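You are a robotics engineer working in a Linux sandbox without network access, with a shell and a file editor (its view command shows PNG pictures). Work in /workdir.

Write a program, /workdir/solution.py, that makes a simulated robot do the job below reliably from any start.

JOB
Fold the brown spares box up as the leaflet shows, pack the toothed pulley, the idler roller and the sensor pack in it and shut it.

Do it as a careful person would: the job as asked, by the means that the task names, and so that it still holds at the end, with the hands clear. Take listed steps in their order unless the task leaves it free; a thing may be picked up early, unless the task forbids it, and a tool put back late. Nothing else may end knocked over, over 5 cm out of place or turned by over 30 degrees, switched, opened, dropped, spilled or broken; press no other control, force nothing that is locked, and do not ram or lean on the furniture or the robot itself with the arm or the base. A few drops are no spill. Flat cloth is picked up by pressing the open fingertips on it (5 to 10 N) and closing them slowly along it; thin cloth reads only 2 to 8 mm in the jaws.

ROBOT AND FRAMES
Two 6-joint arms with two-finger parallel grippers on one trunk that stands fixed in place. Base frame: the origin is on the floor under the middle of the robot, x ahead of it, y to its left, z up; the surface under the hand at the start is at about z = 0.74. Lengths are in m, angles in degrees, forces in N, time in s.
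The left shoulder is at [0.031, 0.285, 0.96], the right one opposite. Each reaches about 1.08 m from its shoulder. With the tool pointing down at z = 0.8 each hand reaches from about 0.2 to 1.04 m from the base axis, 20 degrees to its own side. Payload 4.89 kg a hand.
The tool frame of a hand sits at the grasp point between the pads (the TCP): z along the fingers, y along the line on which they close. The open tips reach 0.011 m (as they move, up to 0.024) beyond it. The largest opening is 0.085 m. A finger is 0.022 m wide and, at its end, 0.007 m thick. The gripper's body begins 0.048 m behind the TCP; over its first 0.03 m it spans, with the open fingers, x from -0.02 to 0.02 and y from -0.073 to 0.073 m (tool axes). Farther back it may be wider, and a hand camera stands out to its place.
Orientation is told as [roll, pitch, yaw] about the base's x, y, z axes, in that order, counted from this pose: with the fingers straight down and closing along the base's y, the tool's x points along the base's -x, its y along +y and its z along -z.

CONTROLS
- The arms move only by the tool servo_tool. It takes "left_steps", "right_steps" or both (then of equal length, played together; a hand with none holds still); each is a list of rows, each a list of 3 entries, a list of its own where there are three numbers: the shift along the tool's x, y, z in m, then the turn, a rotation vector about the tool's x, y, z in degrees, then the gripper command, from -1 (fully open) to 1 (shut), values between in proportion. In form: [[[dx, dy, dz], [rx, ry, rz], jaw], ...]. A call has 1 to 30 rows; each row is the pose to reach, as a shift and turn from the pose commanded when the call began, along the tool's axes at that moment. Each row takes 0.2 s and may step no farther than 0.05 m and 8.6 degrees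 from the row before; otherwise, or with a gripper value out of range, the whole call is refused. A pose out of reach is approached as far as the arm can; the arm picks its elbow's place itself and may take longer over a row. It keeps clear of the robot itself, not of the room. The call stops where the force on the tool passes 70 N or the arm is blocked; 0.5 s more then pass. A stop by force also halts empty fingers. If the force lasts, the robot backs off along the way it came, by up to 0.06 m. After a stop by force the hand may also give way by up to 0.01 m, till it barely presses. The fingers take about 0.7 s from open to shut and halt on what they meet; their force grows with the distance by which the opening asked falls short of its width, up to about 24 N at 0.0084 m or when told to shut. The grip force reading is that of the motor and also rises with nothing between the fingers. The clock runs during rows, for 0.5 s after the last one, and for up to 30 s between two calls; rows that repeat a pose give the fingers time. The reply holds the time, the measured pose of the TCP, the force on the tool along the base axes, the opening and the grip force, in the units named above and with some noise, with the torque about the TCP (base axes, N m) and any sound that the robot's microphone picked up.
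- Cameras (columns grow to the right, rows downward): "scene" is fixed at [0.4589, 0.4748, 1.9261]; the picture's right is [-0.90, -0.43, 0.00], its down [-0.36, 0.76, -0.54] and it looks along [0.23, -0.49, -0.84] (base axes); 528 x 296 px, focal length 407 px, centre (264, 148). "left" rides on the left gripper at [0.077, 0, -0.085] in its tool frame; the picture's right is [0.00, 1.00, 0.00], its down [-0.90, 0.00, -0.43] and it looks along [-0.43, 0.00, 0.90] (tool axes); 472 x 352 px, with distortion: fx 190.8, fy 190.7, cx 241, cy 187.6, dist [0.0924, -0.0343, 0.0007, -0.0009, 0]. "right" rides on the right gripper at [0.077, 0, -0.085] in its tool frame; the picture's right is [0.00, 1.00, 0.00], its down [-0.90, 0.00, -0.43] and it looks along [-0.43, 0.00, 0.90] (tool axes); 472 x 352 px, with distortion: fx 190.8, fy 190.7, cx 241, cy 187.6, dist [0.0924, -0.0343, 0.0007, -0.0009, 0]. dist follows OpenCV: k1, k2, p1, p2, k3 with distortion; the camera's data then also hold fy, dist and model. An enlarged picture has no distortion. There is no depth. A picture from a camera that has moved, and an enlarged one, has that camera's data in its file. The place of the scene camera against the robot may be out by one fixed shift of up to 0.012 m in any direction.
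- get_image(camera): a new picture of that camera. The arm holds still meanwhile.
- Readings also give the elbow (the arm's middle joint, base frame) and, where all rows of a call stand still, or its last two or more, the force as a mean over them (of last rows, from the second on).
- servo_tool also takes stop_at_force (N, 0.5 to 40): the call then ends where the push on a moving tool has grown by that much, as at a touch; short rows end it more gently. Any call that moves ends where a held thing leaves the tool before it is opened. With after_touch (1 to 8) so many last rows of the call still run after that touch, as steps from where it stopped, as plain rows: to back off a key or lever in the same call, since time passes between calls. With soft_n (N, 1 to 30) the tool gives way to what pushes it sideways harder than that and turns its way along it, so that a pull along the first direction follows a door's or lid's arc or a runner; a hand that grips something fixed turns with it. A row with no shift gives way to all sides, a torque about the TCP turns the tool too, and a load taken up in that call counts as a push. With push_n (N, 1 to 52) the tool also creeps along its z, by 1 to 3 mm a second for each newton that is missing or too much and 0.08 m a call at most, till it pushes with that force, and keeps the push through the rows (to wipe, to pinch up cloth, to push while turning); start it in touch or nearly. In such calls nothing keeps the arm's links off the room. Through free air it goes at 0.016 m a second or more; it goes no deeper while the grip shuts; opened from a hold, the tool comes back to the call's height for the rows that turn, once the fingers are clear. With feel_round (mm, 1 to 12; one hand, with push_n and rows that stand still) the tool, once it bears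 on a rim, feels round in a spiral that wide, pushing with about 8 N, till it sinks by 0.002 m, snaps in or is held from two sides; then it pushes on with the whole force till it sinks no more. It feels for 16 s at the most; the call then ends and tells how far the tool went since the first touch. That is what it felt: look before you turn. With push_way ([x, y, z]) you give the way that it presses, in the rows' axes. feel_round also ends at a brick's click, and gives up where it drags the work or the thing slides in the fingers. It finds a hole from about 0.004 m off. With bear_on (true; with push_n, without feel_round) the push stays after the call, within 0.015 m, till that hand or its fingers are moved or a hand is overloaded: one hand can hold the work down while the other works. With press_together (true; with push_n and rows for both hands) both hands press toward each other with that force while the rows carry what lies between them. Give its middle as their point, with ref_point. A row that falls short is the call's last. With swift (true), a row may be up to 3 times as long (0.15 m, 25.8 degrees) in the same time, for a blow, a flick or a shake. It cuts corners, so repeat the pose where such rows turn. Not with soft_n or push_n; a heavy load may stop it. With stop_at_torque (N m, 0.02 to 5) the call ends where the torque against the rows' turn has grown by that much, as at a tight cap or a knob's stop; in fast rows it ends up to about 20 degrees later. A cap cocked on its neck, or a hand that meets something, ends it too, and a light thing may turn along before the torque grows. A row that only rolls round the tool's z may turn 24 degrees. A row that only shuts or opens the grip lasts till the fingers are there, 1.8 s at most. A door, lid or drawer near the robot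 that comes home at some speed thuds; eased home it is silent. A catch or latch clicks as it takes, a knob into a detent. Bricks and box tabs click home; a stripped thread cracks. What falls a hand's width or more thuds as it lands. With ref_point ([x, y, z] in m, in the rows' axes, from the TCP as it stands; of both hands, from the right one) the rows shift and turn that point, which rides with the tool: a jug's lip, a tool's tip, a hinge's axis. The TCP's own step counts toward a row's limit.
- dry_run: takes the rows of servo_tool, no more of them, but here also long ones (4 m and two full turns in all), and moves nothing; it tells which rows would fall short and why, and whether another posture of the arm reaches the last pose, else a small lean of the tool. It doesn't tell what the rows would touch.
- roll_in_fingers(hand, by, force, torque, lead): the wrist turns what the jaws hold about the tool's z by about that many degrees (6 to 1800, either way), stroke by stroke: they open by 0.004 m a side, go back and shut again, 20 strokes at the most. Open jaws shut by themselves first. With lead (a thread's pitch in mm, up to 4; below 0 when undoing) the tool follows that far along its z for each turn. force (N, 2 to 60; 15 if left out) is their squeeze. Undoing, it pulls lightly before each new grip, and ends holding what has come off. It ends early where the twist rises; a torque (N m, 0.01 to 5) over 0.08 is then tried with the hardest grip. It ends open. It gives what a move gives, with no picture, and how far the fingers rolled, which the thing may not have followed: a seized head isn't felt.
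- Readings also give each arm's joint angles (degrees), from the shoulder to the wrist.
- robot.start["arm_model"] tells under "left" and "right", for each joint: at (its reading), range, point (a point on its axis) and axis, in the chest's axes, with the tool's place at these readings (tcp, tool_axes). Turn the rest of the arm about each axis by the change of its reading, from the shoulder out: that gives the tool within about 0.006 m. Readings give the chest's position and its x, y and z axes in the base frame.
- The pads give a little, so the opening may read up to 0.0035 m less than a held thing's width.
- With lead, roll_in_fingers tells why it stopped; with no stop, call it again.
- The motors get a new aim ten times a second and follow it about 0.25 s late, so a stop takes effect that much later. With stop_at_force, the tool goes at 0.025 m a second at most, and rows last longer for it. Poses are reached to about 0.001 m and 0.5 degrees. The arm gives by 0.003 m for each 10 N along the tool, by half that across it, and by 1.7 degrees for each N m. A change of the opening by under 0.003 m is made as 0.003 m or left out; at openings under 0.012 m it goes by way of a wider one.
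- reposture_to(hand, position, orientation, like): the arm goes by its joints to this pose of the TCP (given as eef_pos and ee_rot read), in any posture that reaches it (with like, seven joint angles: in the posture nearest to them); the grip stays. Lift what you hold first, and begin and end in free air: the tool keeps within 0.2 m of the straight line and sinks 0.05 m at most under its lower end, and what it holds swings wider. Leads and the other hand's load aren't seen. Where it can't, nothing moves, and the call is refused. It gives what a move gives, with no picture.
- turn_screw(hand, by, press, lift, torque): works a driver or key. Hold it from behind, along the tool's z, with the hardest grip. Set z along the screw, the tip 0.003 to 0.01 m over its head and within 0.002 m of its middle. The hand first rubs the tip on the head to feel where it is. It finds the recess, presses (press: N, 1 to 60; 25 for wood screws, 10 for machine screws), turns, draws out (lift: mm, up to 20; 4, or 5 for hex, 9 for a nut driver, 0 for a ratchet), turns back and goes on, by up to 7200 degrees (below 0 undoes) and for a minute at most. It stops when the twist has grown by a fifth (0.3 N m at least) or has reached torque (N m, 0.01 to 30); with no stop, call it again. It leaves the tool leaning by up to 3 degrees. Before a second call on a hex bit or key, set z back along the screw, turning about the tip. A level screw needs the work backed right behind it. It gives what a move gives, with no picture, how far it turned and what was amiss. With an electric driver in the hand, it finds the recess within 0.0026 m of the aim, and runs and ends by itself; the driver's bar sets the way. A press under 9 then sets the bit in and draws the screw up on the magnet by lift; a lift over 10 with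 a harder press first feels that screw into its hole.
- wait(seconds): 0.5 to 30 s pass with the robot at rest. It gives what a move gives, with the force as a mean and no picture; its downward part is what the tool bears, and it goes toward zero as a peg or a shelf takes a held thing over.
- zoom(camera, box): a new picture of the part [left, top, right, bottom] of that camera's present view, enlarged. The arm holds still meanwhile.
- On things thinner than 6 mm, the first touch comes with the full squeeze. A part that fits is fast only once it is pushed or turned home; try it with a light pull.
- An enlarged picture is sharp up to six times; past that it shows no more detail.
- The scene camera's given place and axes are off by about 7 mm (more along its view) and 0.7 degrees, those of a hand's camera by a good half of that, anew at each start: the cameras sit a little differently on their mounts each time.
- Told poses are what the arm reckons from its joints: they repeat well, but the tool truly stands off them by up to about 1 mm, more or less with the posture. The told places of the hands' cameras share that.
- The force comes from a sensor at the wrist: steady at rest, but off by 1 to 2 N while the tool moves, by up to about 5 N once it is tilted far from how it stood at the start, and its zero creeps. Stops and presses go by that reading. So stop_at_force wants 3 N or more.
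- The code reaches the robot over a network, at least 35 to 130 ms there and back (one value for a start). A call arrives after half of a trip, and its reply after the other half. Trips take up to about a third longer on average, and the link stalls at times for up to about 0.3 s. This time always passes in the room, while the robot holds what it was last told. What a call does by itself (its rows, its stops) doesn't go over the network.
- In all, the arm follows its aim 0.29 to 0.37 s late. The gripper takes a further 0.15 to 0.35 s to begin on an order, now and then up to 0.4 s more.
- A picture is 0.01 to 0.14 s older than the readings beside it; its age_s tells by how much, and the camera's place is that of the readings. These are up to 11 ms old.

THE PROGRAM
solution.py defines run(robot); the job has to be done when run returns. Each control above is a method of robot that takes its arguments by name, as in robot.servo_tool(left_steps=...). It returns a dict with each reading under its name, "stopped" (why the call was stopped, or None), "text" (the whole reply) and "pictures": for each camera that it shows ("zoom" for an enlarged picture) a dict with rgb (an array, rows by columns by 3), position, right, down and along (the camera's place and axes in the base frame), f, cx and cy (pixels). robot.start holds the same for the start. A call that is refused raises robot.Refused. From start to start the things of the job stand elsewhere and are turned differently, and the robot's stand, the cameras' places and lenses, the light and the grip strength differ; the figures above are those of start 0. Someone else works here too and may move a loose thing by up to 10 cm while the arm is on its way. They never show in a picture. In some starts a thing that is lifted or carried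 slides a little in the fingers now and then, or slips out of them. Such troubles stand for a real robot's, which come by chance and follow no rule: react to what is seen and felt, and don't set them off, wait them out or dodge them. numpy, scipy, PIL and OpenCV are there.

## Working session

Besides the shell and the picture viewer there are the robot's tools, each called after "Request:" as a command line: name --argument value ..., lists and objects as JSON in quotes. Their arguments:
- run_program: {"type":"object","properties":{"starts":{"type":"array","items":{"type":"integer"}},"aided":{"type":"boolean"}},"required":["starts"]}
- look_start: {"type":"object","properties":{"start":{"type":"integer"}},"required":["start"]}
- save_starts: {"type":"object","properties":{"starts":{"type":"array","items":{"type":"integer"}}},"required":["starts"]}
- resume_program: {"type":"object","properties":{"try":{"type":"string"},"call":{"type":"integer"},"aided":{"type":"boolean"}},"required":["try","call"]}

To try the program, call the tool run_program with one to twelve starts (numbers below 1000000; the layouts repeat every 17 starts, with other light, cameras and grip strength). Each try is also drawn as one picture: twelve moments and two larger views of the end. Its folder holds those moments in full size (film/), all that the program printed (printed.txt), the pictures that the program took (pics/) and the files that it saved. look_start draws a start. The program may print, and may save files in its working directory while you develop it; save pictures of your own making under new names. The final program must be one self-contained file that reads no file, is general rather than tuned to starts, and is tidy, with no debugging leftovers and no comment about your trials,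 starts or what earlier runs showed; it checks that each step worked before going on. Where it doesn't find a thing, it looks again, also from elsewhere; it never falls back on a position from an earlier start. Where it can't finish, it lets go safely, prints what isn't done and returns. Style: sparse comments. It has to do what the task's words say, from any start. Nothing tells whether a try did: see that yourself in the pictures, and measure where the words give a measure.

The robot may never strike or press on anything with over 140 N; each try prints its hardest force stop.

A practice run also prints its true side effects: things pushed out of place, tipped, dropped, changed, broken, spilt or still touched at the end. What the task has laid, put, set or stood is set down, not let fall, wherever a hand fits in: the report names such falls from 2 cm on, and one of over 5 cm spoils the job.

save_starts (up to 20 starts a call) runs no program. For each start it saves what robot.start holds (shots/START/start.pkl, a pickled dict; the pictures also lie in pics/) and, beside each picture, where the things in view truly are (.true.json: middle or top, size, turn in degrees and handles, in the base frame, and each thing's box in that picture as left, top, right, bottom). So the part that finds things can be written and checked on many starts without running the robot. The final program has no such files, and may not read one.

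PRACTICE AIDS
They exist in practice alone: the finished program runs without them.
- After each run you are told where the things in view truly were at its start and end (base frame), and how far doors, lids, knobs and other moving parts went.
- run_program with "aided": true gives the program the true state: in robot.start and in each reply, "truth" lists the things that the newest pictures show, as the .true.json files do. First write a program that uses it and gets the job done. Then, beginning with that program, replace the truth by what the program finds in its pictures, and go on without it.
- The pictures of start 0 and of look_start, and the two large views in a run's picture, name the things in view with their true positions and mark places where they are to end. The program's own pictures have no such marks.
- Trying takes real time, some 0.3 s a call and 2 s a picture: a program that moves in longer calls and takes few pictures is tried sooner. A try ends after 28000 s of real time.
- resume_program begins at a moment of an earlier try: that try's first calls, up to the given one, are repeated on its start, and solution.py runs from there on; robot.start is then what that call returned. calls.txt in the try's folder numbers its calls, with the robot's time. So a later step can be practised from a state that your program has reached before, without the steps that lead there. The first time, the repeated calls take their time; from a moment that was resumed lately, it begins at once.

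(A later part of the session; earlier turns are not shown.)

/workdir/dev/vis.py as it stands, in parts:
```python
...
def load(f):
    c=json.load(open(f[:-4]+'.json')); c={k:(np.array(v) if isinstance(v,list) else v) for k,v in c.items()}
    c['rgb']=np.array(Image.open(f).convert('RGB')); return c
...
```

View /workdir/pics/m.png

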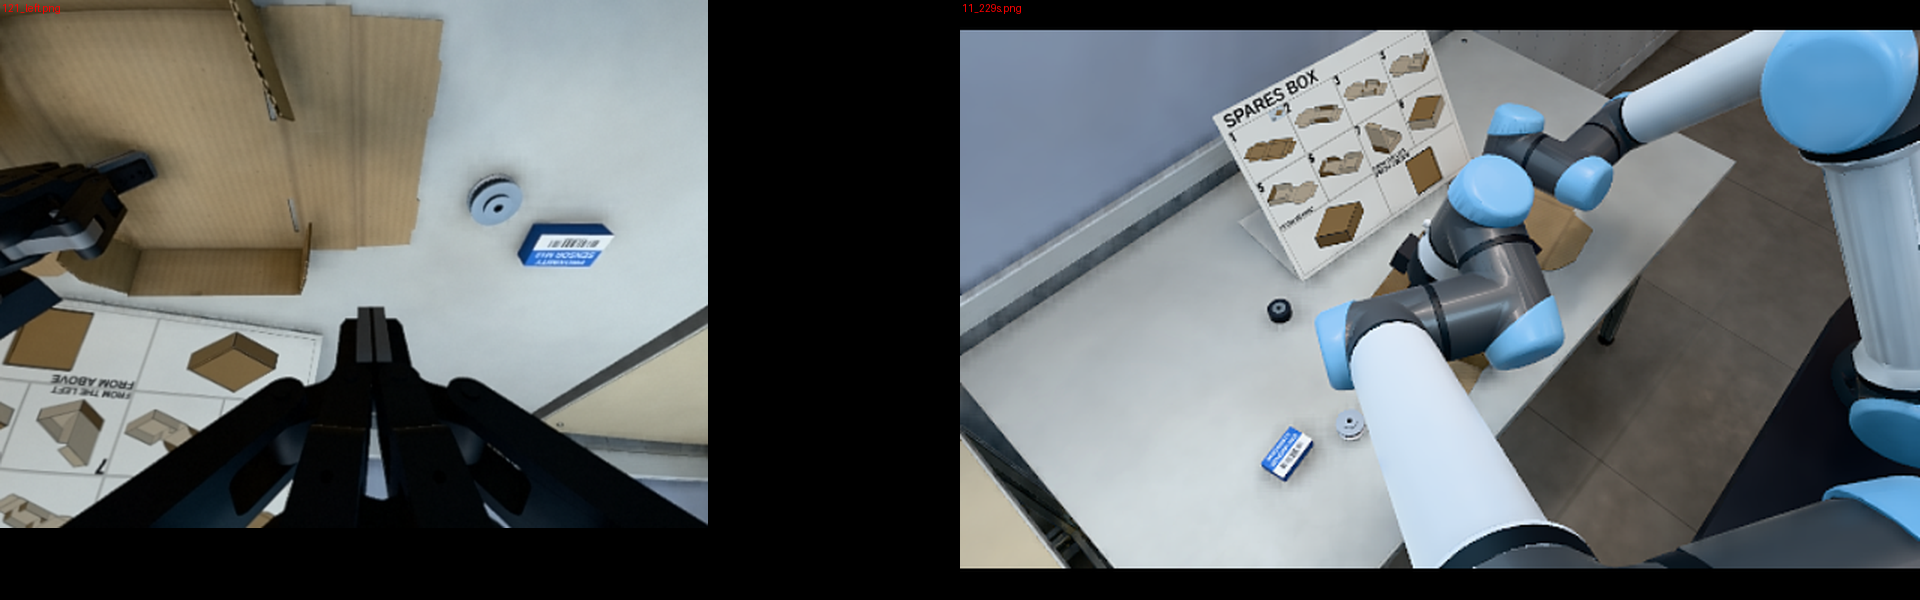

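```bash
cd /workdir && cat dev/base1.py && cat dev/mk.sh dev/pr.sh && ls runs
```

```text
import numpy as np, cv2, json, pickle
from scipy.spatial.transform import Rotation as Rot
HANDS=('left','right')
DOWN=np.diag([-1.,1,-1])
def rot_of(rpy): return Rot.from_euler('xyz',rpy,degrees=True).as_matrix()@DOWN
def rotv(v): return Rot.from_rotvec(np.asarray(v,float),degrees=True).as_matrix()
def vec(R): return Rot.from_matrix(R).as_rotvec(degrees=True)
def rz(a): return rotv([0,0,a])
np.set_printoptions(precision=1,suppress=True,linewidth=200)
SHORT={'left side':'LS','right side':'RS','left front ear':'LF','right front ear':'RF','left back ear':'LB','right back ear':'RB','front wall':'FW','wall top':'WT','inner wall':'IW','back wall':'BW','lid':'LID','left lid wing':'LW','right lid wing':'RW','lid flap':'FL'}
LOG=open('log.txt','w')
def log(*a): print(*a,file=LOG,flush=True)
def reach(jaw):
    return float(np.interp(jaw,[-1,-0.5,0,0.5,1],[0.011,0.0175,0.0215,0.0237,0.024]))
class Bot:
    def __init__(s,robot):
        s.r=robot; s.last=robot.start; s.T={}; s.n=0
        s.p={};s.R={};s.jaw={}
        for h in HANDS:
            s.sync(h); s.jaw[h]=float(np.clip(1-2*s.last[h+'_opening']/0.085,-1,1))
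        s.take(robot.start)
    def take(s,r):
        s.last={**s.last,**r}; s.fresh=set()
        for t in r.get('truth',[]):
            n=t['name'].replace('brown spares box','').strip() or 'box'
            n=SHORT.get(n,n); s.T[n]=t; s.fresh.add(n)
        return r
    def call(s,name,**kw):
        s.n+=1
        r=s.take(getattr(s.r,name)(**kw))
        for k in r:
            if 'sound' in k or 'hear' in k or 'mic' in k: s.snd=getattr(s,'snd','')+f' [{k}:{r[k]}]'
        if r['stopped'] and 'as was asked' not in r['stopped']: log('STOP',r['stopped'])
        return r
    def sound(s):
        t=getattr(s,'snd',''); s.snd=''; return t
    def shift(s,h,d,**kw):
        return s.go(h,(s.p[h]+s.B@np.array(d,float)/1000,s.R[h],s.jaw[h]),**kw)
    def sync(s,h):
        s.p[h]=np.array(s.last[h+'_eef_pos']); s.R[h]=rot_of(s.last[h+'_ee_rot'])
    def force(s,h): return np.array(s.last[h+'_contact_force'])
    def line(s,a,b,step=0.04,turn=8):
        (p,R,j),(q,Q,k)=a,b
        rv=vec(R.T@Q); n=int(np.ceil(max(np.linalg.norm(q-p)/step,np.linalg.norm(rv)/turn,1e-6)))
        return [(p+(q-p)*i/n,R@rotv(rv*i/n),j+(k-j)*i/n) for i in range(1,n+1)]
    def now(s,h): return (s.p[h],s.R[h],s.jaw[h])
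    def path(s,h,way,step=0.04,turn=8):
        out=[];a=s.now(h)
        for b in way:
            out+=s.line(a,b,step,turn); a=b
        return out
    def play(s,paths,**kw):
        n=max(map(len,paths.values()))
        paths={h:P+[P[-1]]*(n-len(P)) for h,P in paths.items()}
        for i in range(0,n,30):
            rows={h+'_steps':[[(s.R[h].T@(p-s.p[h])).tolist(),vec(s.R[h].T@R).tolist(),float(j)] for p,R,j in P[i:i+30]] for h,P in paths.items()}
            r=s.call('servo_tool',**rows,**kw)
            for h,P in paths.items():
                s.p[h],s.R[h],s.jaw[h]=P[i:i+30][-1]
                if r['stopped'] or 'push_n' in kw: s.sync(h)
                elif np.linalg.norm(s.p[h]-r[h+'_eef_pos'])>0.008:
                    log('SHORT',h,(s.p[h]-r[h+'_eef_pos'])*1000,r['text'][:200].split('time_s')[0]); s.sync(h)
            if r['stopped']: break
        return r
    def go(s,h,*way,step=0.04,turn=8,**kw):
        return s.play({h:s.path(h,way,step,turn)},**kw)
    def frame(s):
        t=s.T['box']; s.o=np.array([t['centre'][0],t['centre'][1],0.74]); s.B=rz(t['yaw']+180)
    def pose(s,tip,yaw=0,lean=(0,0),jaw=1,off=(0,0)):
        """tip: box mm; yaw: tool turn; lean: the hand's top leans toward (X,Y) by degrees"""
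        R=s.B@rotv([-lean[1],lean[0],0])@rz(yaw)@DOWN
        return (s.o+s.B@(np.array(tip,float)/1000)-R@np.array([off[0]/1000,off[1]/1000,reach(jaw)]),R,jaw)
    def tip(s,h):
        R=rot_of(s.last[h+'_ee_rot'])
        return s.B.T@(np.array(s.last[h+'_eef_pos'])+R[:,2]*reach(s.jaw[h])-s.o)*1000
    def show(s,tag,*names):
        a=' '.join(f"{n}={s.T[n]['now']:.0f}{'' if n in s.fresh else '?'}" for n in (names or s.T) if n in s.T and 'now' in s.T[n])
        t=s.T['box']; d=s.B.T@(np.array(t['centre'])-s.o)*1000
        log(f"#{s.n} {s.last['time_s']:.0f}s {tag}: L{s.tip('left')} F{s.B.T@s.force('left')} R{s.tip('right')} F{s.B.T@s.force('right')} | {a} | box{d} {t['yaw']} t{t['tilt']}", (s.last.get('stopped') or '')[:22],s.sound())
    def hold(s,h,n=15):
        R=s.R[h]
        return s.play({h:[s.now(h)]*8},push_n=n,bear_on=True,push_way=(R.T@np.array([0,0,-1.])).tolist())
    def press(s,h,way,n,d=(0,0,0),rows=3,**kw):
        w=s.B@np.array(way,float); w/=np.linalg.norm(w)
        p,R,j=s.now(h); d=s.B@np.array(d,float)/1000
        return s.play({h:[(p+d*(i+1)/rows,R,j) for i in range(rows)]},push_n=float(n),push_way=(R.T@w).tolist(),**kw)
    def F(s,h): return s.B.T@s.force(h)
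    def ang(s,n): return s.T[n]['now'] if n in s.T else 0.
Z=np.array([0,0,1.])
def V(*a): return np.array(a,float)
def box_d(b): return b.B.T@(np.array(b.T['box']['centre'])-b.o)*1000
def sh(b,tag,h,*names):
    log(f'#{b.n}',tag,b.tip(h),b.F(h),' '.join(f"{n}={b.ang(n):.0f}{'' if n in b.fresh else '?'}" for n in names),box_d(b)[:2],b.T['box']['yaw'],b.sound())
def hold_at(b,h,xy,lean,n=45,bias=(0,0),yaw=0,z=6):
    b.go(h,b.pose((*xy,90),yaw,lean),b.pose((*xy,z+10),yaw,lean))
    b.go(h,b.pose((*xy,z),yaw,lean),step=0.004)
    b.hold(h,n)
    for k in range(2):
        d=(b.F(h)-[*bias,0])*0.22; d[2]=0
        if np.linalg.norm(d)<0.6: break
        b.press(h,(0,0,-1),n,d,bear_on=True)
def unhold(b,h,up=90):
    b.shift(h,(0,0,20),step=0.01); b.sync(h); b.shift(h,(0,0,up-20))
def lift(b,h,H,u,L,yaw,name,n=18,top=50):
    H=V(*H,0);u=V(*u,0); v=np.cross(Z,u)
    side=np.sign((rz(yaw)@DOWN)[:,1]@u)
    Q=lambda r,z:b.pose(H+u*r+Z*z,yaw,u[:2]*2.5,-1,(0,42.5*side))
    b.go(h,Q(L+6,90),Q(L+6,8)); b.call('wait',seconds=0.5); b.sync(h)
    b.go(h,Q(L+5,-1),step=0.002); sh(b,'table',h)
    b.go(h,Q(L-2,-1),step=0.002); sh(b,'edge',h)
    b.press(h,-u,n,rows=4); sh(b,'push',h)
    a0=0
    for a in (6,18,34,top):
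        t0,t1=np.radians([a0,a]); t=(t0+t1)/2
        d=L*(u*(np.cos(t1)-np.cos(t0))+Z*(np.sin(t1)-np.sin(t0)))+v*(b.F(h)@v)*0.15
        b.press(h,-u*np.cos(t)-Z*np.sin(t),n if a<40 else n*0.7,d,rows=4); sh(b,f'a{a}',h,name); a0=a
    b.shift(h,u*12-Z*3,step=0.003); b.shift(h,u*12,step=0.006); b.sync(h); sh(b,'rel',h,name)
    b.shift(h,Z*50)
def sweep_pose(b,H,u,L,a,yaw,half,lean=(0,0),grip=11):
    H=V(*H,0);u=V(*u,0);t=np.radians(a)
    r=L if a<90 else L-grip
    x,z=r*np.cos(t)+1.4*np.sin(t),1.4+r*np.sin(t)-(grip if a<90 else 1.4*np.cos(t))
    return b.pose(H+u*(x+half)+Z*z,yaw,lean)
def sweep(b,h,H,u,L,a0,a1,yaw,half,**k):
    b.go(h,*[sweep_pose(b,H,u,L,a,yaw,half,**k) for a in np.linspace(a0,a1,int(abs(a1-a0)/7)+2)],step=0.008)
def ear_pose(b,sx,sy,side,e,h=26,r=33,yaw=0):
    t=np.radians(side); e=np.radians(e)
    up=V(sx*np.cos(t),0,np.sin(t)); inn=V(-sx*np.sin(t),0,np.cos(t)); fw=V(0,sy,0)
    d=fw*np.cos(e)+inn*np.sin(e); n=fw*np.sin(e)-inn*np.cos(e)
    sup=1.4+9*abs(n@inn)+7*abs(n@fw)+3
    return b.pose(V(sx*91.5,sy*84,1.4)+up*h+d*r+n*sup,yaw,(sx*(90-side),0))
def ear(b,h,sx,sy,side,top,name,sname):
    b.go(h,ear_pose(b,sx,sy,side,-15,100),ear_pose(b,sx,sy,side,-15))
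    b.go(h,*[ear_pose(b,sx,sy,side,e) for e in np.linspace(-15,90,9)],step=0.008); sh(b,'ear90',h,name,sname)
    b.go(h,*[ear_pose(b,sx,sy,side,e) for e in np.linspace(90,top,6)],step=0.008); sh(b,'eartop',h,name,sname)
    b.go(h,*[ear_pose(b,sx,sy,side,e) for e in np.linspace(top,50,8)],step=0.008); sh(b,'earrel',h,name,sname)
    b.go(h,ear_pose(b,sx,sy,side,50,100))
#!/bin/bash
cd /workdir; cat dev/base1.py - > solution.py; cd /tmp; python3 /workdir/dev/mock.py $1
#!/bin/bash
d=$(ls -d /workdir/runs/* | tail -1); echo $d; cat $(find $d -name log.txt)
002_start3
003_start3
004_start3
005_start3
006_start3
007_start3
008_start3
009_start3
010_start3
011_start3
012_start3
013_start3
014_start3
015_start3
016_start3
```

```bash
cd /workdir && cat solution.py | tail -80; cat dev/mock.py; cat dev/vis.py; cat dev/mont.py; ls start0 start0/pics; ls dev
```

```text
def sh(b,tag,h,*names):
    log(f'#{b.n}',tag,b.tip(h),b.F(h),' '.join(f"{n}={b.ang(n):.0f}{'' if n in b.fresh else '?'}" for n in names),box_d(b)[:2],b.T['box']['yaw'],b.sound())
def hold_at(b,h,xy,lean,n=45,bias=(0,0),yaw=0,z=6):
    b.go(h,b.pose((*xy,90),yaw,lean),b.pose((*xy,z+10),yaw,lean))
    b.go(h,b.pose((*xy,z),yaw,lean),step=0.004)
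    b.hold(h,n)
    for k in range(2):
        d=(b.F(h)-[*bias,0])*0.22; d[2]=0
        if np.linalg.norm(d)<0.6: break
        b.press(h,(0,0,-1),n,d,bear_on=True)
def unhold(b,h,up=90):
    b.shift(h,(0,0,20),step=0.01); b.sync(h); b.shift(h,(0,0,up-20))
def lift(b,h,H,u,L,yaw,name,n=18,top=50):
    H=V(*H,0);u=V(*u,0); v=np.cross(Z,u)
    side=np.sign((rz(yaw)@DOWN)[:,1]@u)
    Q=lambda r,z:b.pose(H+u*r+Z*z,yaw,u[:2]*2.5,-1,(0,42.5*side))
    b.go(h,Q(L+6,90),Q(L+6,8)); b.call('wait',seconds=0.5); b.sync(h)
    b.go(h,Q(L+5,-1),step=0.002); sh(b,'table',h)
    b.go(h,Q(L-2,-1),step=0.002); sh(b,'edge',h)
    b.press(h,-u,n,rows=4); sh(b,'push',h)
    a0=0
    for a in (6,18,34,top):
        t0,t1=np.radians([a0,a]); t=(t0+t1)/2
        d=L*(u*(np.cos(t1)-np.cos(t0))+Z*(np.sin(t1)-np.sin(t0)))+v*(b.F(h)@v)*0.15
        b.press(h,-u*np.cos(t)-Z*np.sin(t),n if a<40 else n*0.7,d,rows=4); sh(b,f'a{a}',h,name); a0=a
    b.shift(h,u*12-Z*3,step=0.003); b.shift(h,u*12,step=0.006); b.sync(h); sh(b,'rel',h,name)
    b.shift(h,Z*50)
def sweep_pose(b,H,u,L,a,yaw,half,lean=(0,0),grip=11):
    H=V(*H,0);u=V(*u,0);t=np.radians(a)
    r=L if a<90 else L-grip
    x,z=r*np.cos(t)+1.4*np.sin(t),1.4+r*np.sin(t)-(grip if a<90 else 1.4*np.cos(t))
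    return b.pose(H+u*(x+half)+Z*z,yaw,lean)
def sweep(b,h,H,u,L,a0,a1,yaw,half,**k):
    b.go(h,*[sweep_pose(b,H,u,L,a,yaw,half,**k) for a in np.linspace(a0,a1,int(abs(a1-a0)/7)+2)],step=0.008)
def ear_pose(b,sx,sy,side,e,h=26,r=33,yaw=0):
    t=np.radians(side); e=np.radians(e)
    up=V(sx*np.cos(t),0,np.sin(t)); inn=V(-sx*np.sin(t),0,np.cos(t)); fw=V(0,sy,0)
    d=fw*np.cos(e)+inn*np.sin(e); n=fw*np.sin(e)-inn*np.cos(e)
    sup=1.4+9*abs(n@inn)+7*abs(n@fw)+3
    return b.pose(V(sx*91.5,sy*84,1.4)+up*h+d*r+n*sup,yaw,(sx*(90-side),0))
def ear(b,h,sx,sy,side,top,name,sname):
    b.go(h,ear_pose(b,sx,sy,side,-15,100),ear_pose(b,sx,sy,side,-15))
    b.go(h,*[ear_pose(b,sx,sy,side,e) for e in np.linspace(-15,90,9)],step=0.008); sh(b,'ear90',h,name,sname)
    b.go(h,*[ear_pose(b,sx,sy,side,e) for e in np.linspace(90,top,6)],step=0.008); sh(b,'eartop',h,name,sname)
    b.go(h,*[ear_pose(b,sx,sy,side,e) for e in np.linspace(top,50,8)],step=0.008); sh(b,'earrel',h,name,sname)
    b.go(h,ear_pose(b,sx,sy,side,50,100))
def run(robot):
    b=Bot(robot); b.frame(); P=b.pose
    b.go('right',P((0,-100,200),90,(0,0),-1))
    b.call('get_image',camera='right')
    for sx,name in ((-1,'RS'),(1,'LS')):
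        b.frame()
        hold_at(b,'left',(-sx*35,55),(-sx*10,25),bias=(-sx*5,0)); sh(b,'hold','left')
        H,u=(sx*91.5,-15),(sx,0)
        lift(b,'right',H,u,53,90,name)
        b.frame()
        b.go('right',P((sx*165,-15,90)),P((sx*165,-15,8)))
        b.call('get_image',camera='right')
        sweep(b,'right',H,u,53,18,135,0,11); sh(b,'top','right',name)
        if sx<0: b.call('wait',seconds=30)
        else:
            for k in range(3):
                sweep(b,'right',H,u,53,135,55,0,11); sh(b,'rel','right',name)
                sweep(b,'right',H,u,53,55,135,0,11); sh(b,'top','right',name)
        sweep(b,'right',H,u,53,135,55,0,11); sh(b,'rel','right',name)
        b.shift('right',(0,0,70)); b.go('right',P((0,-140,160)))
        if sx<0: unhold(b,'left')
    b.frame(); b.call('get_image',camera='right')
    unhold(b,'left'); b.frame(); hold_at(b,'left',(0,40),(0,25),n=20)
    ear(b,'right',1,-1,b.ang('LS'),145,'LB','LS')
    ear(b,'right',-1,-1,b.ang('RS'),145,'RB','RS')
    b.go('right',P((0,-140,160)))
    unhold(b,'left',150); b.go('left',P((0,150,170)))
    b.frame(); hold_at(b,'right',(0,-30),(0,-25),n=20)
    b.call('get_image',camera='left')
    ear(b,'left',1,1,b.ang('LS'),145,'LF','LS')
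    ear(b,'left',-1,1,b.ang('RS'),145,'RF','RS')
    b.go('left',P((0,150,170),0,(-20,0)))
    b.call('get_image',camera='left')
    b.call('wait',seconds=0.5); b.show('end')
"""kinematic stand-in to catch python slips and refused rows: python3 dev/mock.py [start]"""
import sys,pickle,json,runpy,numpy as np,io,contextlib
from scipy.spatial.transform import Rotation as Rot
D=np.diag([-1.,1,-1])
class Refused(Exception): pass
class M:
    Refused=Refused
    def __init__(s,i):
        s.start=pickle.load(open(f'/workdir/shots/{i}/start.pkl','rb'))
        T={}
        for c in('scene','left','right'):
            for t in json.load(open(f'/workdir/shots/{i}/pics/000_{c}.true.json'))['things']: T[t['name']]=t
        s.start['truth']=list(T.values()); s.s={k:v for k,v in s.start.items()}; s.calls=0
    def servo_tool(s,left_steps=None,right_steps=None,**kw):
        s.calls+=1
        json.dumps([left_steps,right_steps,kw])
        for h,rows in(('left',left_steps),('right',right_steps)):
            if not rows: continue
            assert len(rows)<=30
            q=np.zeros(3);Q=Rot.identity()
            for d,r,j in rows:
                R=Rot.from_rotvec(r,degrees=True)
                if np.linalg.norm(d-q)>0.05 or np.degrees((Q.inv()*R).magnitude())>8.6 or abs(j)>1: raise Refused(f'row {d} {r} {j}')
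                q=np.array(d);Q=R
            R=Rot.from_euler('xyz',s.s[h+'_ee_rot'],degrees=True).as_matrix()@D
            s.s[h+'_eef_pos']=list(s.s[h+'_eef_pos']+R@q); s.s[h+'_ee_rot']=list(Rot.from_matrix(R@Q.as_matrix()@D).as_euler('xyz',degrees=True))
            s.s[h+'_opening']=(1-j)*0.0425
        s.s['time_s']+=0.2*len(rows or left_steps)+0.5
        return {**s.s,'stopped':'touch' if 'stop_at_force' in kw else None}
    def wait(s,seconds): return dict(s.s)
    def dry_run(s,**k): return {'text':'','stopped':None}
    def get_image(s,camera): return {'pictures':s.start['pictures'],'truth':s.start['truth'],'text':'','stopped':None}
    def zoom(s,camera,box): return {'pictures':{'zoom':s.start['pictures'][camera]},'truth':s.start['truth'],'text':'','stopped':None}
m=M(int(sys.argv[1]) if len(sys.argv)>1 else 3)
with contextlib.redirect_stdout(io.StringIO()): runpy.run_path('/workdir/solution.py')['run'](m)
print('mock ok',m.calls,'calls',round(m.s['time_s']),'s')
import json, numpy as np, cv2, glob
from PIL import Image
def load(f):
    c=json.load(open(f[:-4]+'.json')); c={k:(np.array(v) if isinstance(v,list) else v) for k,v in c.items()}
    c['rgb']=np.array(Image.open(f).convert('RGB')); return c
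def proj(c,P):
    d=np.asarray(P,float)-c['position']
    z=d@c['along']; x=d@c['right']/z; y=d@c['down']/z
    if 'dist' in c and c['dist'] is not None:
        k1,k2,p1,p2,k3=c['dist']; r2=x*x+y*y; g=1+k1*r2+k2*r2*r2+k3*r2**3
        x,y=x*g+2*p1*x*y+p2*(r2+2*x*x), y*g+p1*(r2+2*y*y)+2*p2*x*y
    return np.stack([c['cx']+c['f']*x,c['cy']+c.get('fy',c['f'])*y],-1)
def rect(c,o,ex,ey,W,H,s):
    u,v=np.meshgrid(np.arange(W),np.arange(H))
    P=o+u[...,None]*s*ex+v[...,None]*s*ey
    q=(proj(c,P)-0.5).astype(np.float32)
    im=cv2.remap(c['rgb'],q[...,0],q[...,1],cv2.INTER_CUBIC)
    h,w=c['rgb'].shape[:2]
    m=(q[...,0]>1)&(q[...,0]<w-2)&(q[...,1]>1)&(q[...,1]<h-2)
    return im,m
import sys
from PIL import Image, ImageDraw
out=sys.argv[1]; cols=int(sys.argv[2]); sc=float(sys.argv[3]); fs=sys.argv[4:]
ims=[Image.open(f).convert('RGB') for f in fs]
ims=[i.resize((int(i.width*sc),int(i.height*sc)),Image.LANCZOS) for i in ims]
w=max(i.width for i in ims); h=max(i.height for i in ims)
M=Image.new('RGB',(w*cols,h*((len(ims)+cols-1)//cols)))
for k,i in enumerate(ims):
    ImageDraw.Draw(i).text((2,2),fs[k].split('/')[-1],fill=(255,0,0))
    M.paste(i,((k%cols)*w,(k//cols)*h))
M.save(out)
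start0:
pics

start0/pics:
000_left.json
000_left.png
000_right.json
000_right.png
000_scene.json
000_scene.png
base0.py
base1.py
mk.sh
mock.py
mont.py
pr.sh
vis.py
```

View /workdir/start0/pics/000_scene.png

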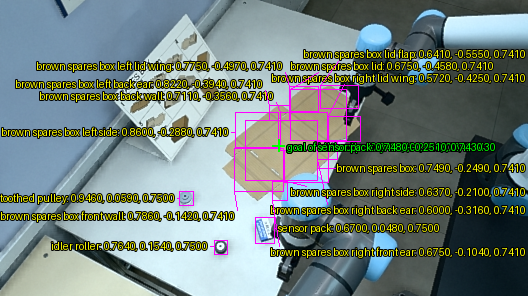

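```bash
cd /workdir && ls runs/016_start3 runs/016_start3/film runs/016_start3/pics; cat runs/016_start3/log.txt | tail -50; python3 - <<'E'
import json
d=json.load(open('shots/3/pics/000_scene.true.json'))
for t in d['things']: print(t)
E
```

```text
runs/016_start3:
calls.txt
film
film.png
log.txt
pics
printed.txt
solution.py

runs/016_start3/film:
00_0s.png
01_13s.png
02_32s.png
03_74s.png
04_86s.png
05_105s.png
06_121s.png
07_145s.png
08_162s.png
09_181s.png
10_215s.png
11_229s.png

runs/016_start3/pics:
000_left.json
000_left.png
000_right.json
000_right.png
000_scene.json
000_scene.png
002_right.json
002_right.png
027_right.json
027_right.png
060_right.json
060_right.png
075_right.json
075_right.png
106_left.json
106_left.png
121_left.json
121_left.png
#7 hold [35.6 54.9  4.5] [ 1.8 -0.9 43.7]  [0. 0.] -169.0 
#10 table [-107.4  -15.3    1.7] [ 0.8 -0.4  2.7]  [0. 0.] -169.0 
#11 edge [-101.7  -15.     1.4] [-4.5 -0.3  3.1]  [0. 0.] -169.0 
#12 push [-101.2  -15.2    0.7] [-17.8  -1.4   5.1]  [0. 0.] -169.0 
#13 a6 [-100.2  -16.1    4. ] [-16.5  -3.2  -0.3] RS=3 [ 1.  -0.2] -169.0 
#14 a18 [-97.6 -16.7  15.4] [-17.3  -3.7   0.3] RS=16 [ 1.  -0.2] -169.0 
#15 a34 [-90.  -16.8  30.6] [-14.8  -3.1   4.3] RS=34 [ 2.  -0.4] -169.0 
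#16 a50 [-79.1 -16.8  42.9] [-8.1 -0.5  4.7] RS=52 [ 2.  -0.4] -169.0 
#18 rel [-99.3 -16.9  38.2] [ 0.7 -0.1 -0.4] RS=23 [ 2.  -0.4] -169.0 
#22 top [-74.7 -15.   33. ] [-2.9  1.4  2.9] RS=133 [0. 0.] -169.0 
#24 rel [-133.6  -15.2   33.8] [ 0.6 -0.   0.5] RS=80 [-1.   0.2] -169.0 
SHORT left [ 2.3 -1.  19.1] 
#33 hold [-38.1  55.3   5.4] [-3.4 -0.3 42.9]  [ 0.8 -1.2] -168.0 
#36 table [106.5 -15.    1.3] [-0.  -0.5  3. ]  [ 0.8 -1.2] -168.0 
#37 edge [101.6 -14.7   1. ] [6.3 0.6 0.4]  [ 0.8 -1.2] -168.0 
#38 push [101.2 -15.5   2.1] [14.6 -1.1  0. ]  [-0.2 -1. ] -168.0 
#39 a6 [ 99.8 -16.1   8.2] [16.5 -2.3 -0.1] LS=8 [-0.2 -1. ] -169.0 
#40 a18 [ 96.6 -16.5  19.2] [15.2 -2.6  0.3] LS=21 [-1.2 -0.8] -169.0 
#41 a34 [ 88.  -16.3  33.3] [12.6 -2.3  4.6] LS=39 [-1.2 -0.8] -169.0 
#42 a50 [ 77.  -16.3  44. ] [ 8.8 -0.5  5.7] LS=55 [-1.2 -0.8] -169.0 
#44 rel [ 97.5 -16.   37.3] [ 0.2 -0.1  0.3] LS=25 [-1.2 -0.8] -169.0 
#48 top [ 74.6 -15.4  33.7] [ 3.2 -0.3  3.5] LS=132 [0. 0.] -169.0 
#49 rel [134.2 -15.5  34. ] [ 0.2 -0.   0.7] LS=68 [0. 0.] -169.0 
#50 top [ 74.5 -15.4  33. ] [ 2.3 -0.7  2.6] LS=133 [0. 0.] -169.0 
#51 rel [134.1 -15.5  34. ] [ 0.3 -0.5  0.4] LS=72 [0. 0.] -169.0 
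#52 top [ 74.6 -15.5  32.9] [ 2.8 -0.7  2.3] LS=133 [0. 0.] -169.0 
#53 rel [133.9 -15.1  34.1] [-0.5  0.8  0.6] LS=74 [0. 0.] -169.0 
#54 top [ 74.6 -15.1  33. ] [ 2.7 -0.1  2.8] LS=133 [0. 0.] -169.0 
#55 rel [134.1 -15.8  34. ] [-0.4 -0.1 -1.1] LS=76 [0. 0.] -169.0 
SHORT left [ 1.2 -0.9 19.4] 
#67 ear90 [ 67.1 -95.2  34.4] [ 0.7 -2.2  0.5] LB=98 LS=87 [0. 0.] -169.0 
#68 eartop [ 67.6 -66.3  34.6] [-0.7 -1.   1.8] LB=139 LS=71 [0. 0.] -169.0 
#69 earrel [  83.  -116.9   31. ] [-0.4  0.7  1.1] LB=75 LS=68 [0. 0.] -169.0 
#72 ear90 [-63.7 -95.8  32.8] [-0.7 -2.2 -1. ] RB=95 RS=89 [0. 0.] -169.0 
#73 eartop [-64.3 -66.3  32.9] [ 0.6 -1.  -0.2] RB=139 RS=76 [0. 0.] -169.0 
#74 earrel [ -80.6 -117.1   30.2] [ 0.3  0.5 -0.4] RB=72 RS=72 [0. 0.] -169.0 
SHORT left [ 1.8 -0.9 11.5] 
#86 ear90 [70.4 95.4 37.8] [ 1.6  1.  -1.2] LF=96 LS=83 [0. 0.] -169.0 
#87 eartop [71.5 66.2 37.8] [ 0.2 -0.6  0.4] LF=142 LS=69 [0. 0.] -169.0 
#88 earrel [ 86.8 116.8  31.2] [ 0.2 -1.4 -0.1] LF=73 LS=66 [0. 0.] -169.0 
#91 ear90 [-68.2  95.9  36.3] [-0.9  3.5 -1.2] RF=92 RS=86 [0. 0.] -169.0 
#92 eartop [-68.7  65.9  36.3] [ 0.3  2.1 -0.1] RF=142 RS=72 [0. 0.] -169.0 
#93 earrel [-84.5 116.4  30.6] [ 0.1  1.1 -0.2] RF=74 RS=70 [ 1.  -0.2] -169.0 
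#97 229s end: L[ -0.1 149.9 170.1] F[-0.2  0.6 -0.1] R[  1.3 -30.3   2.9] F[-1.8  0.6 19.4] | BW=0 RB=72 LB=75 RS=70 LS=66 LID=-0 RW=0? FW=0 LW=0? WT=-0 FL=0? LF=73 IW=-0 RF=74 | box[ 1.  -0.2  1. ] -169.0 t0  
{'name': 'brown spares box', 'centre': [0.65, -0.151, 0.741], 'size': [0.183, 0.173, 0.003], 'yaw': -169.0, 'tilt': 0, 'foot_top_z': [0.74, 0.743], 'box': [232, 121, 312, 186]}
{'name': 'toothed pulley', 'centre': [0.625, 0.118, 0.75], 'size': [0.042, 0.042, 0.021], 'yaw': -167.0, 'tilt': 0, 'foot_top_z': [0.74, 0.761], 'box': [207, 208, 223, 225]}
{'name': 'brown spares box inside', 'top': [0.65, -0.153, 0.743], 'size': [0.156, 0.136], 'yaw': -169.0}
{'name': 'idler roller', 'centre': [0.855, 0.053, 0.75], 'size': [0.038, 0.038, 0.02], 'yaw': 4.0, 'tilt': 0, 'foot_top_z': [0.74, 0.76], 'box': [169, 148, 183, 162]}
{'name': 'sensor pack', 'centre': [0.659, 0.209, 0.75], 'size': [0.066, 0.04, 0.02], 'yaw': -80.0, 'tilt': 0, 'foot_top_z': [0.74, 0.76], 'box': [166, 218, 195, 248]}
{'name': 'brown spares box back wall', 'centre': [0.671, -0.262, 0.741], 'moves': 'turns', 'axis': [-0.98, -0.19, 0.0], 'pivot': [0.666, -0.236, 0.741], 'now': -0.0, 'shut_open': [90.0, 0.0], 'box': [261, 110, 319, 144]}
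{'name': 'brown spares box right back ear', 'centre': [0.555, -0.284, 0.741], 'handles': [[0.563, -0.305, 0.741]], 'moves': 'turns', 'axis': [-0.98, -0.19, 0.0], 'pivot': [0.549, -0.255, 0.741], 'now': 0.0, 'shut_open': [90.0, 0.0], 'box': [313, 132, 332, 152]}
{'name': 'brown spares box left back ear', 'centre': [0.787, -0.24, 0.741], 'handles': [[0.78, -0.264, 0.741]], 'moves': 'turns', 'axis': [-0.98, -0.19, 0.0], 'pivot': [0.782, -0.211, 0.741], 'now': 0.0, 'shut_open': [90.0, 0.0], 'box': [247, 105, 269, 121]}
{'name': 'brown spares box right side', 'centre': [0.534, -0.173, 0.741], 'moves': 'turns', 'axis': [-0.19, 0.98, 0.0], 'pivot': [0.56, -0.168, 0.741], 'now': 0.0, 'shut_open': [90.0, 0.0], 'box': [286, 145, 327, 194]}
{'name': 'brown spares box left side', 'centre': [0.766, -0.129, 0.741], 'moves': 'turns', 'axis': [0.19, -0.98, 0.0], 'pivot': [0.74, -0.134, 0.741], 'now': 0.0, 'shut_open': [90.0, 0.0], 'box': [218, 115, 260, 158]}
{'name': 'brown spares box lid', 'centre': [0.691, -0.368, 0.741], 'moves': 'turns', 'axis': [-0.98, -0.19, 0.0], 'pivot': [0.676, -0.288, 0.741], 'now': 0.0, 'shut_open': [90.0, 0.0], 'box': [270, 81, 338, 132]}
{'name': 'brown spares box right lid wing', 'centre': [0.586, -0.392, 0.741], 'handles': [[0.572, -0.407, 0.741]], 'moves': 'turns', 'axis': [-0.19, 0.98, 0.0], 'pivot': [0.605, -0.385, 0.741], 'now': 0.0, 'shut_open': [90.0, 0.0], 'box': [319, 101, 348, 132]}
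{'name': 'brown spares box front wall', 'centre': [0.629, -0.04, 0.741], 'moves': 'turns', 'axis': [0.98, 0.19, 0.0], 'pivot': [0.634, -0.066, 0.741], 'now': -0.0, 'shut_open': [90.0, 0.0], 'box': [221, 159, 286, 201]}
{'name': 'brown spares box left lid wing', 'centre': [0.797, -0.352, 0.741], 'handles': [[0.816, -0.361, 0.741]], 'moves': 'turns', 'axis': [0.19, -0.98, 0.0], 'pivot': [0.776, -0.352, 0.741], 'now': 0.0, 'shut_open': [90.0, 0.0], 'box': [266, 81, 292, 110]}
{'name': 'leaflet', 'centre': [0.955, -0.231, 0.873], 'size': [0.42, 0.193, 0.265], 'yaw': -95.0, 'tilt': 0, 'foot_top_z': [0.74, 1.005], 'box': [139, 0, 282, 139]}
{'name': 'brown spares box wall top', 'centre': [0.623, -0.01, 0.741], 'moves': 'turns', 'axis': [0.98, 0.19, 0.0], 'pivot': [0.624, -0.014, 0.741], 'now': -0.0, 'shut_open': [90.0, 0.0], 'box': [222, 172, 276, 202]}
```

View /workdir/runs/016_start3/film.png

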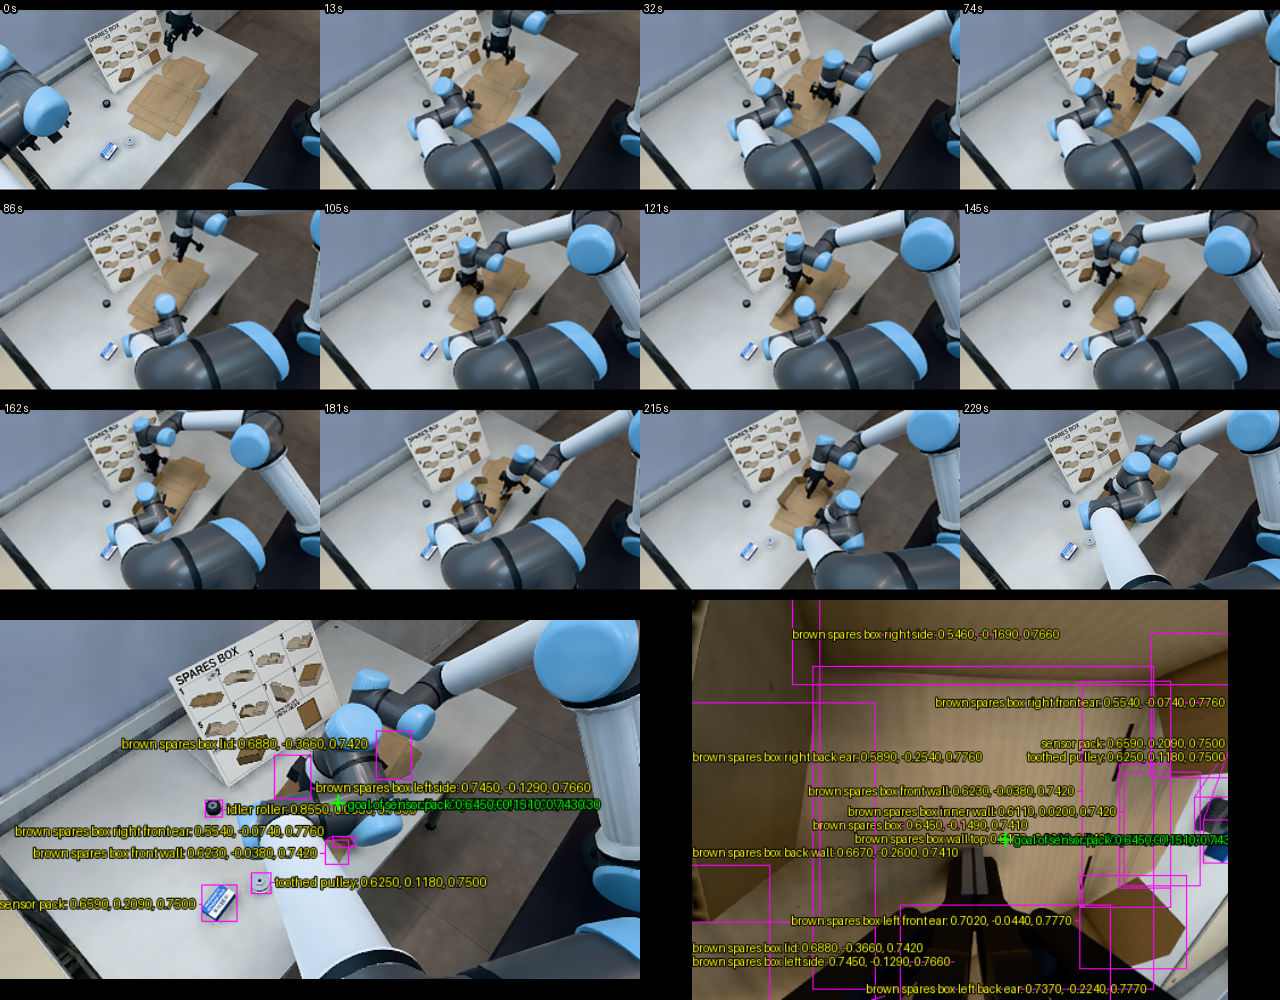

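```bash
cd /workdir && for i in $(seq 0 16); do python3 - <<E
import json,numpy as np
T={}
for c in('scene','left','right'):
    for t in json.load(open(f'shots/$i/pics/000_{c}.true.json'))['things']: T[t['name']]=t
b=T['brown spares box']; psi=(b['yaw']+180+180)%360-180
c,s=np.cos(np.radians(psi)),np.sin(np.radians(psi))
def loc(t):
    d=np.array(t['centre'][:2])-b['centre'][:2]
    return (round(1000*(c*d[0]+s*d[1])),round(1000*(-s*d[0]+c*d[1])))
print($i,b['centre'][:2],psi,[(n[:6],loc(T[n]),round((T[n]['yaw']-psi+180)%360-180)) for n in ('toothed pulley','idler roller','sensor pack','leaflet') if n in T], [n for n in T if 'brown' not in n and n not in ('toothed pulley','idler roller','sensor pack','leaflet')])
E
done; ls /workdir/runs/00[2-5]*/ | head -40
```

```text
0 [0.749, -0.249] -19.0 [('toothe', (86, 355), -55), ('idler ', (-117, 386), 43), ('sensor', (-171, 255), -28)] []
1 [0.782, -0.113] 20.0 [('toothe', (132, 370), -129), ('idler ', (46, 248), -36), ('sensor', (189, 290), 166)] []
2 [0.596, -0.085] -14.0 [('toothe', (25, 349), 28), ('idler ', (-91, 318), -171), ('sensor', (185, 283), 110)] []
3 [0.65, -0.151] 11.0 [('toothe', (27, 269), -178), ('idler ', (240, 161), -7), ('sensor', (78, 352), -91), ('leafle', (284, -137), -106)] []
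4 [0.568, -0.119] -3.0 [('toothe', (36, 318), 140), ('idler ', (133, 385), -78), ('sensor', (-62, 375), 85)] []
5 [0.552, -0.082] -11.0 [('toothe', (-89, 297), -92), ('idler ', (2, 278), 168), ('sensor', (120, 229), 61)] []
6 [0.742, -0.192] -19.0 [('toothe', (-44, 346), 95), ('idler ', (-194, 238), -7), ('sensor', (52, 280), -91)] []
7 [0.655, -0.147] -16.0 [('toothe', (-255, 259), 82), ('idler ', (-172, 201), -18), ('sensor', (-168, 325), 169)] []
8 [0.766, -0.095] -8.0 [('toothe', (-90, 314), -103), ('idler ', (181, 413), 74), ('sensor', (83, 298), 45)] []
9 [0.77, -0.209] -26.0 [('toothe', (-202, 235), -114), ('idler ', (-246, 396), -113), ('sensor', (-162, 415), -5)] []
10 [0.71, -0.284] 4.0 [('toothe', (-120, 340), -79), ('idler ', (7, 398), 170), ('sensor', (139, 293), -5)] []
11 [0.687, -0.152] -8.0 [('toothe', (-15, 266), 126), ('idler ', (-115, 306), 107), ('sensor', (115, 279), -166)] []
12 [0.666, -0.204] 22.0 [('toothe', (25, 360), -2), ('idler ', (165, 281), 141), ('sensor', (239, 413), 7)] []
13 [0.825, -0.2] -41.0 [('toothe', (-148, 241), -165), ('idler ', (-295, 238), 64), ('sensor', (-210, 66), 8)] []
14 [0.718, -0.161] 8.0 [('toothe', (129, 383), 106), ('idler ', (107, 228), 72), ('sensor', (308, 321), 16)] []
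15 [0.74, -0.046] 6.0 [('toothe', (-44, 282), -81), ('idler ', (-139, 243), -102), ('sensor', (32, 358), -50)] []
16 [0.722, -0.175] -5.0 [('toothe', (-179, 250), -42), ('idler ', (-16, 318), -55), ('sensor', (-97, 298), -173), ('leafle', (266, 23), -80)] []
/workdir/runs/002_start3/:
calls.txt
film
film.png
pics
printed.txt
solution.py

/workdir/runs/003_start3/:
calls.txt
film
film.png
pics
printed.txt
solution.py

/workdir/runs/004_start3/:
calls.txt
film
film.png
pics
printed.txt
solution.py

/workdir/runs/005_start3/:
calls.txt
film
film.png
pics
printed.txt
solution.py
```

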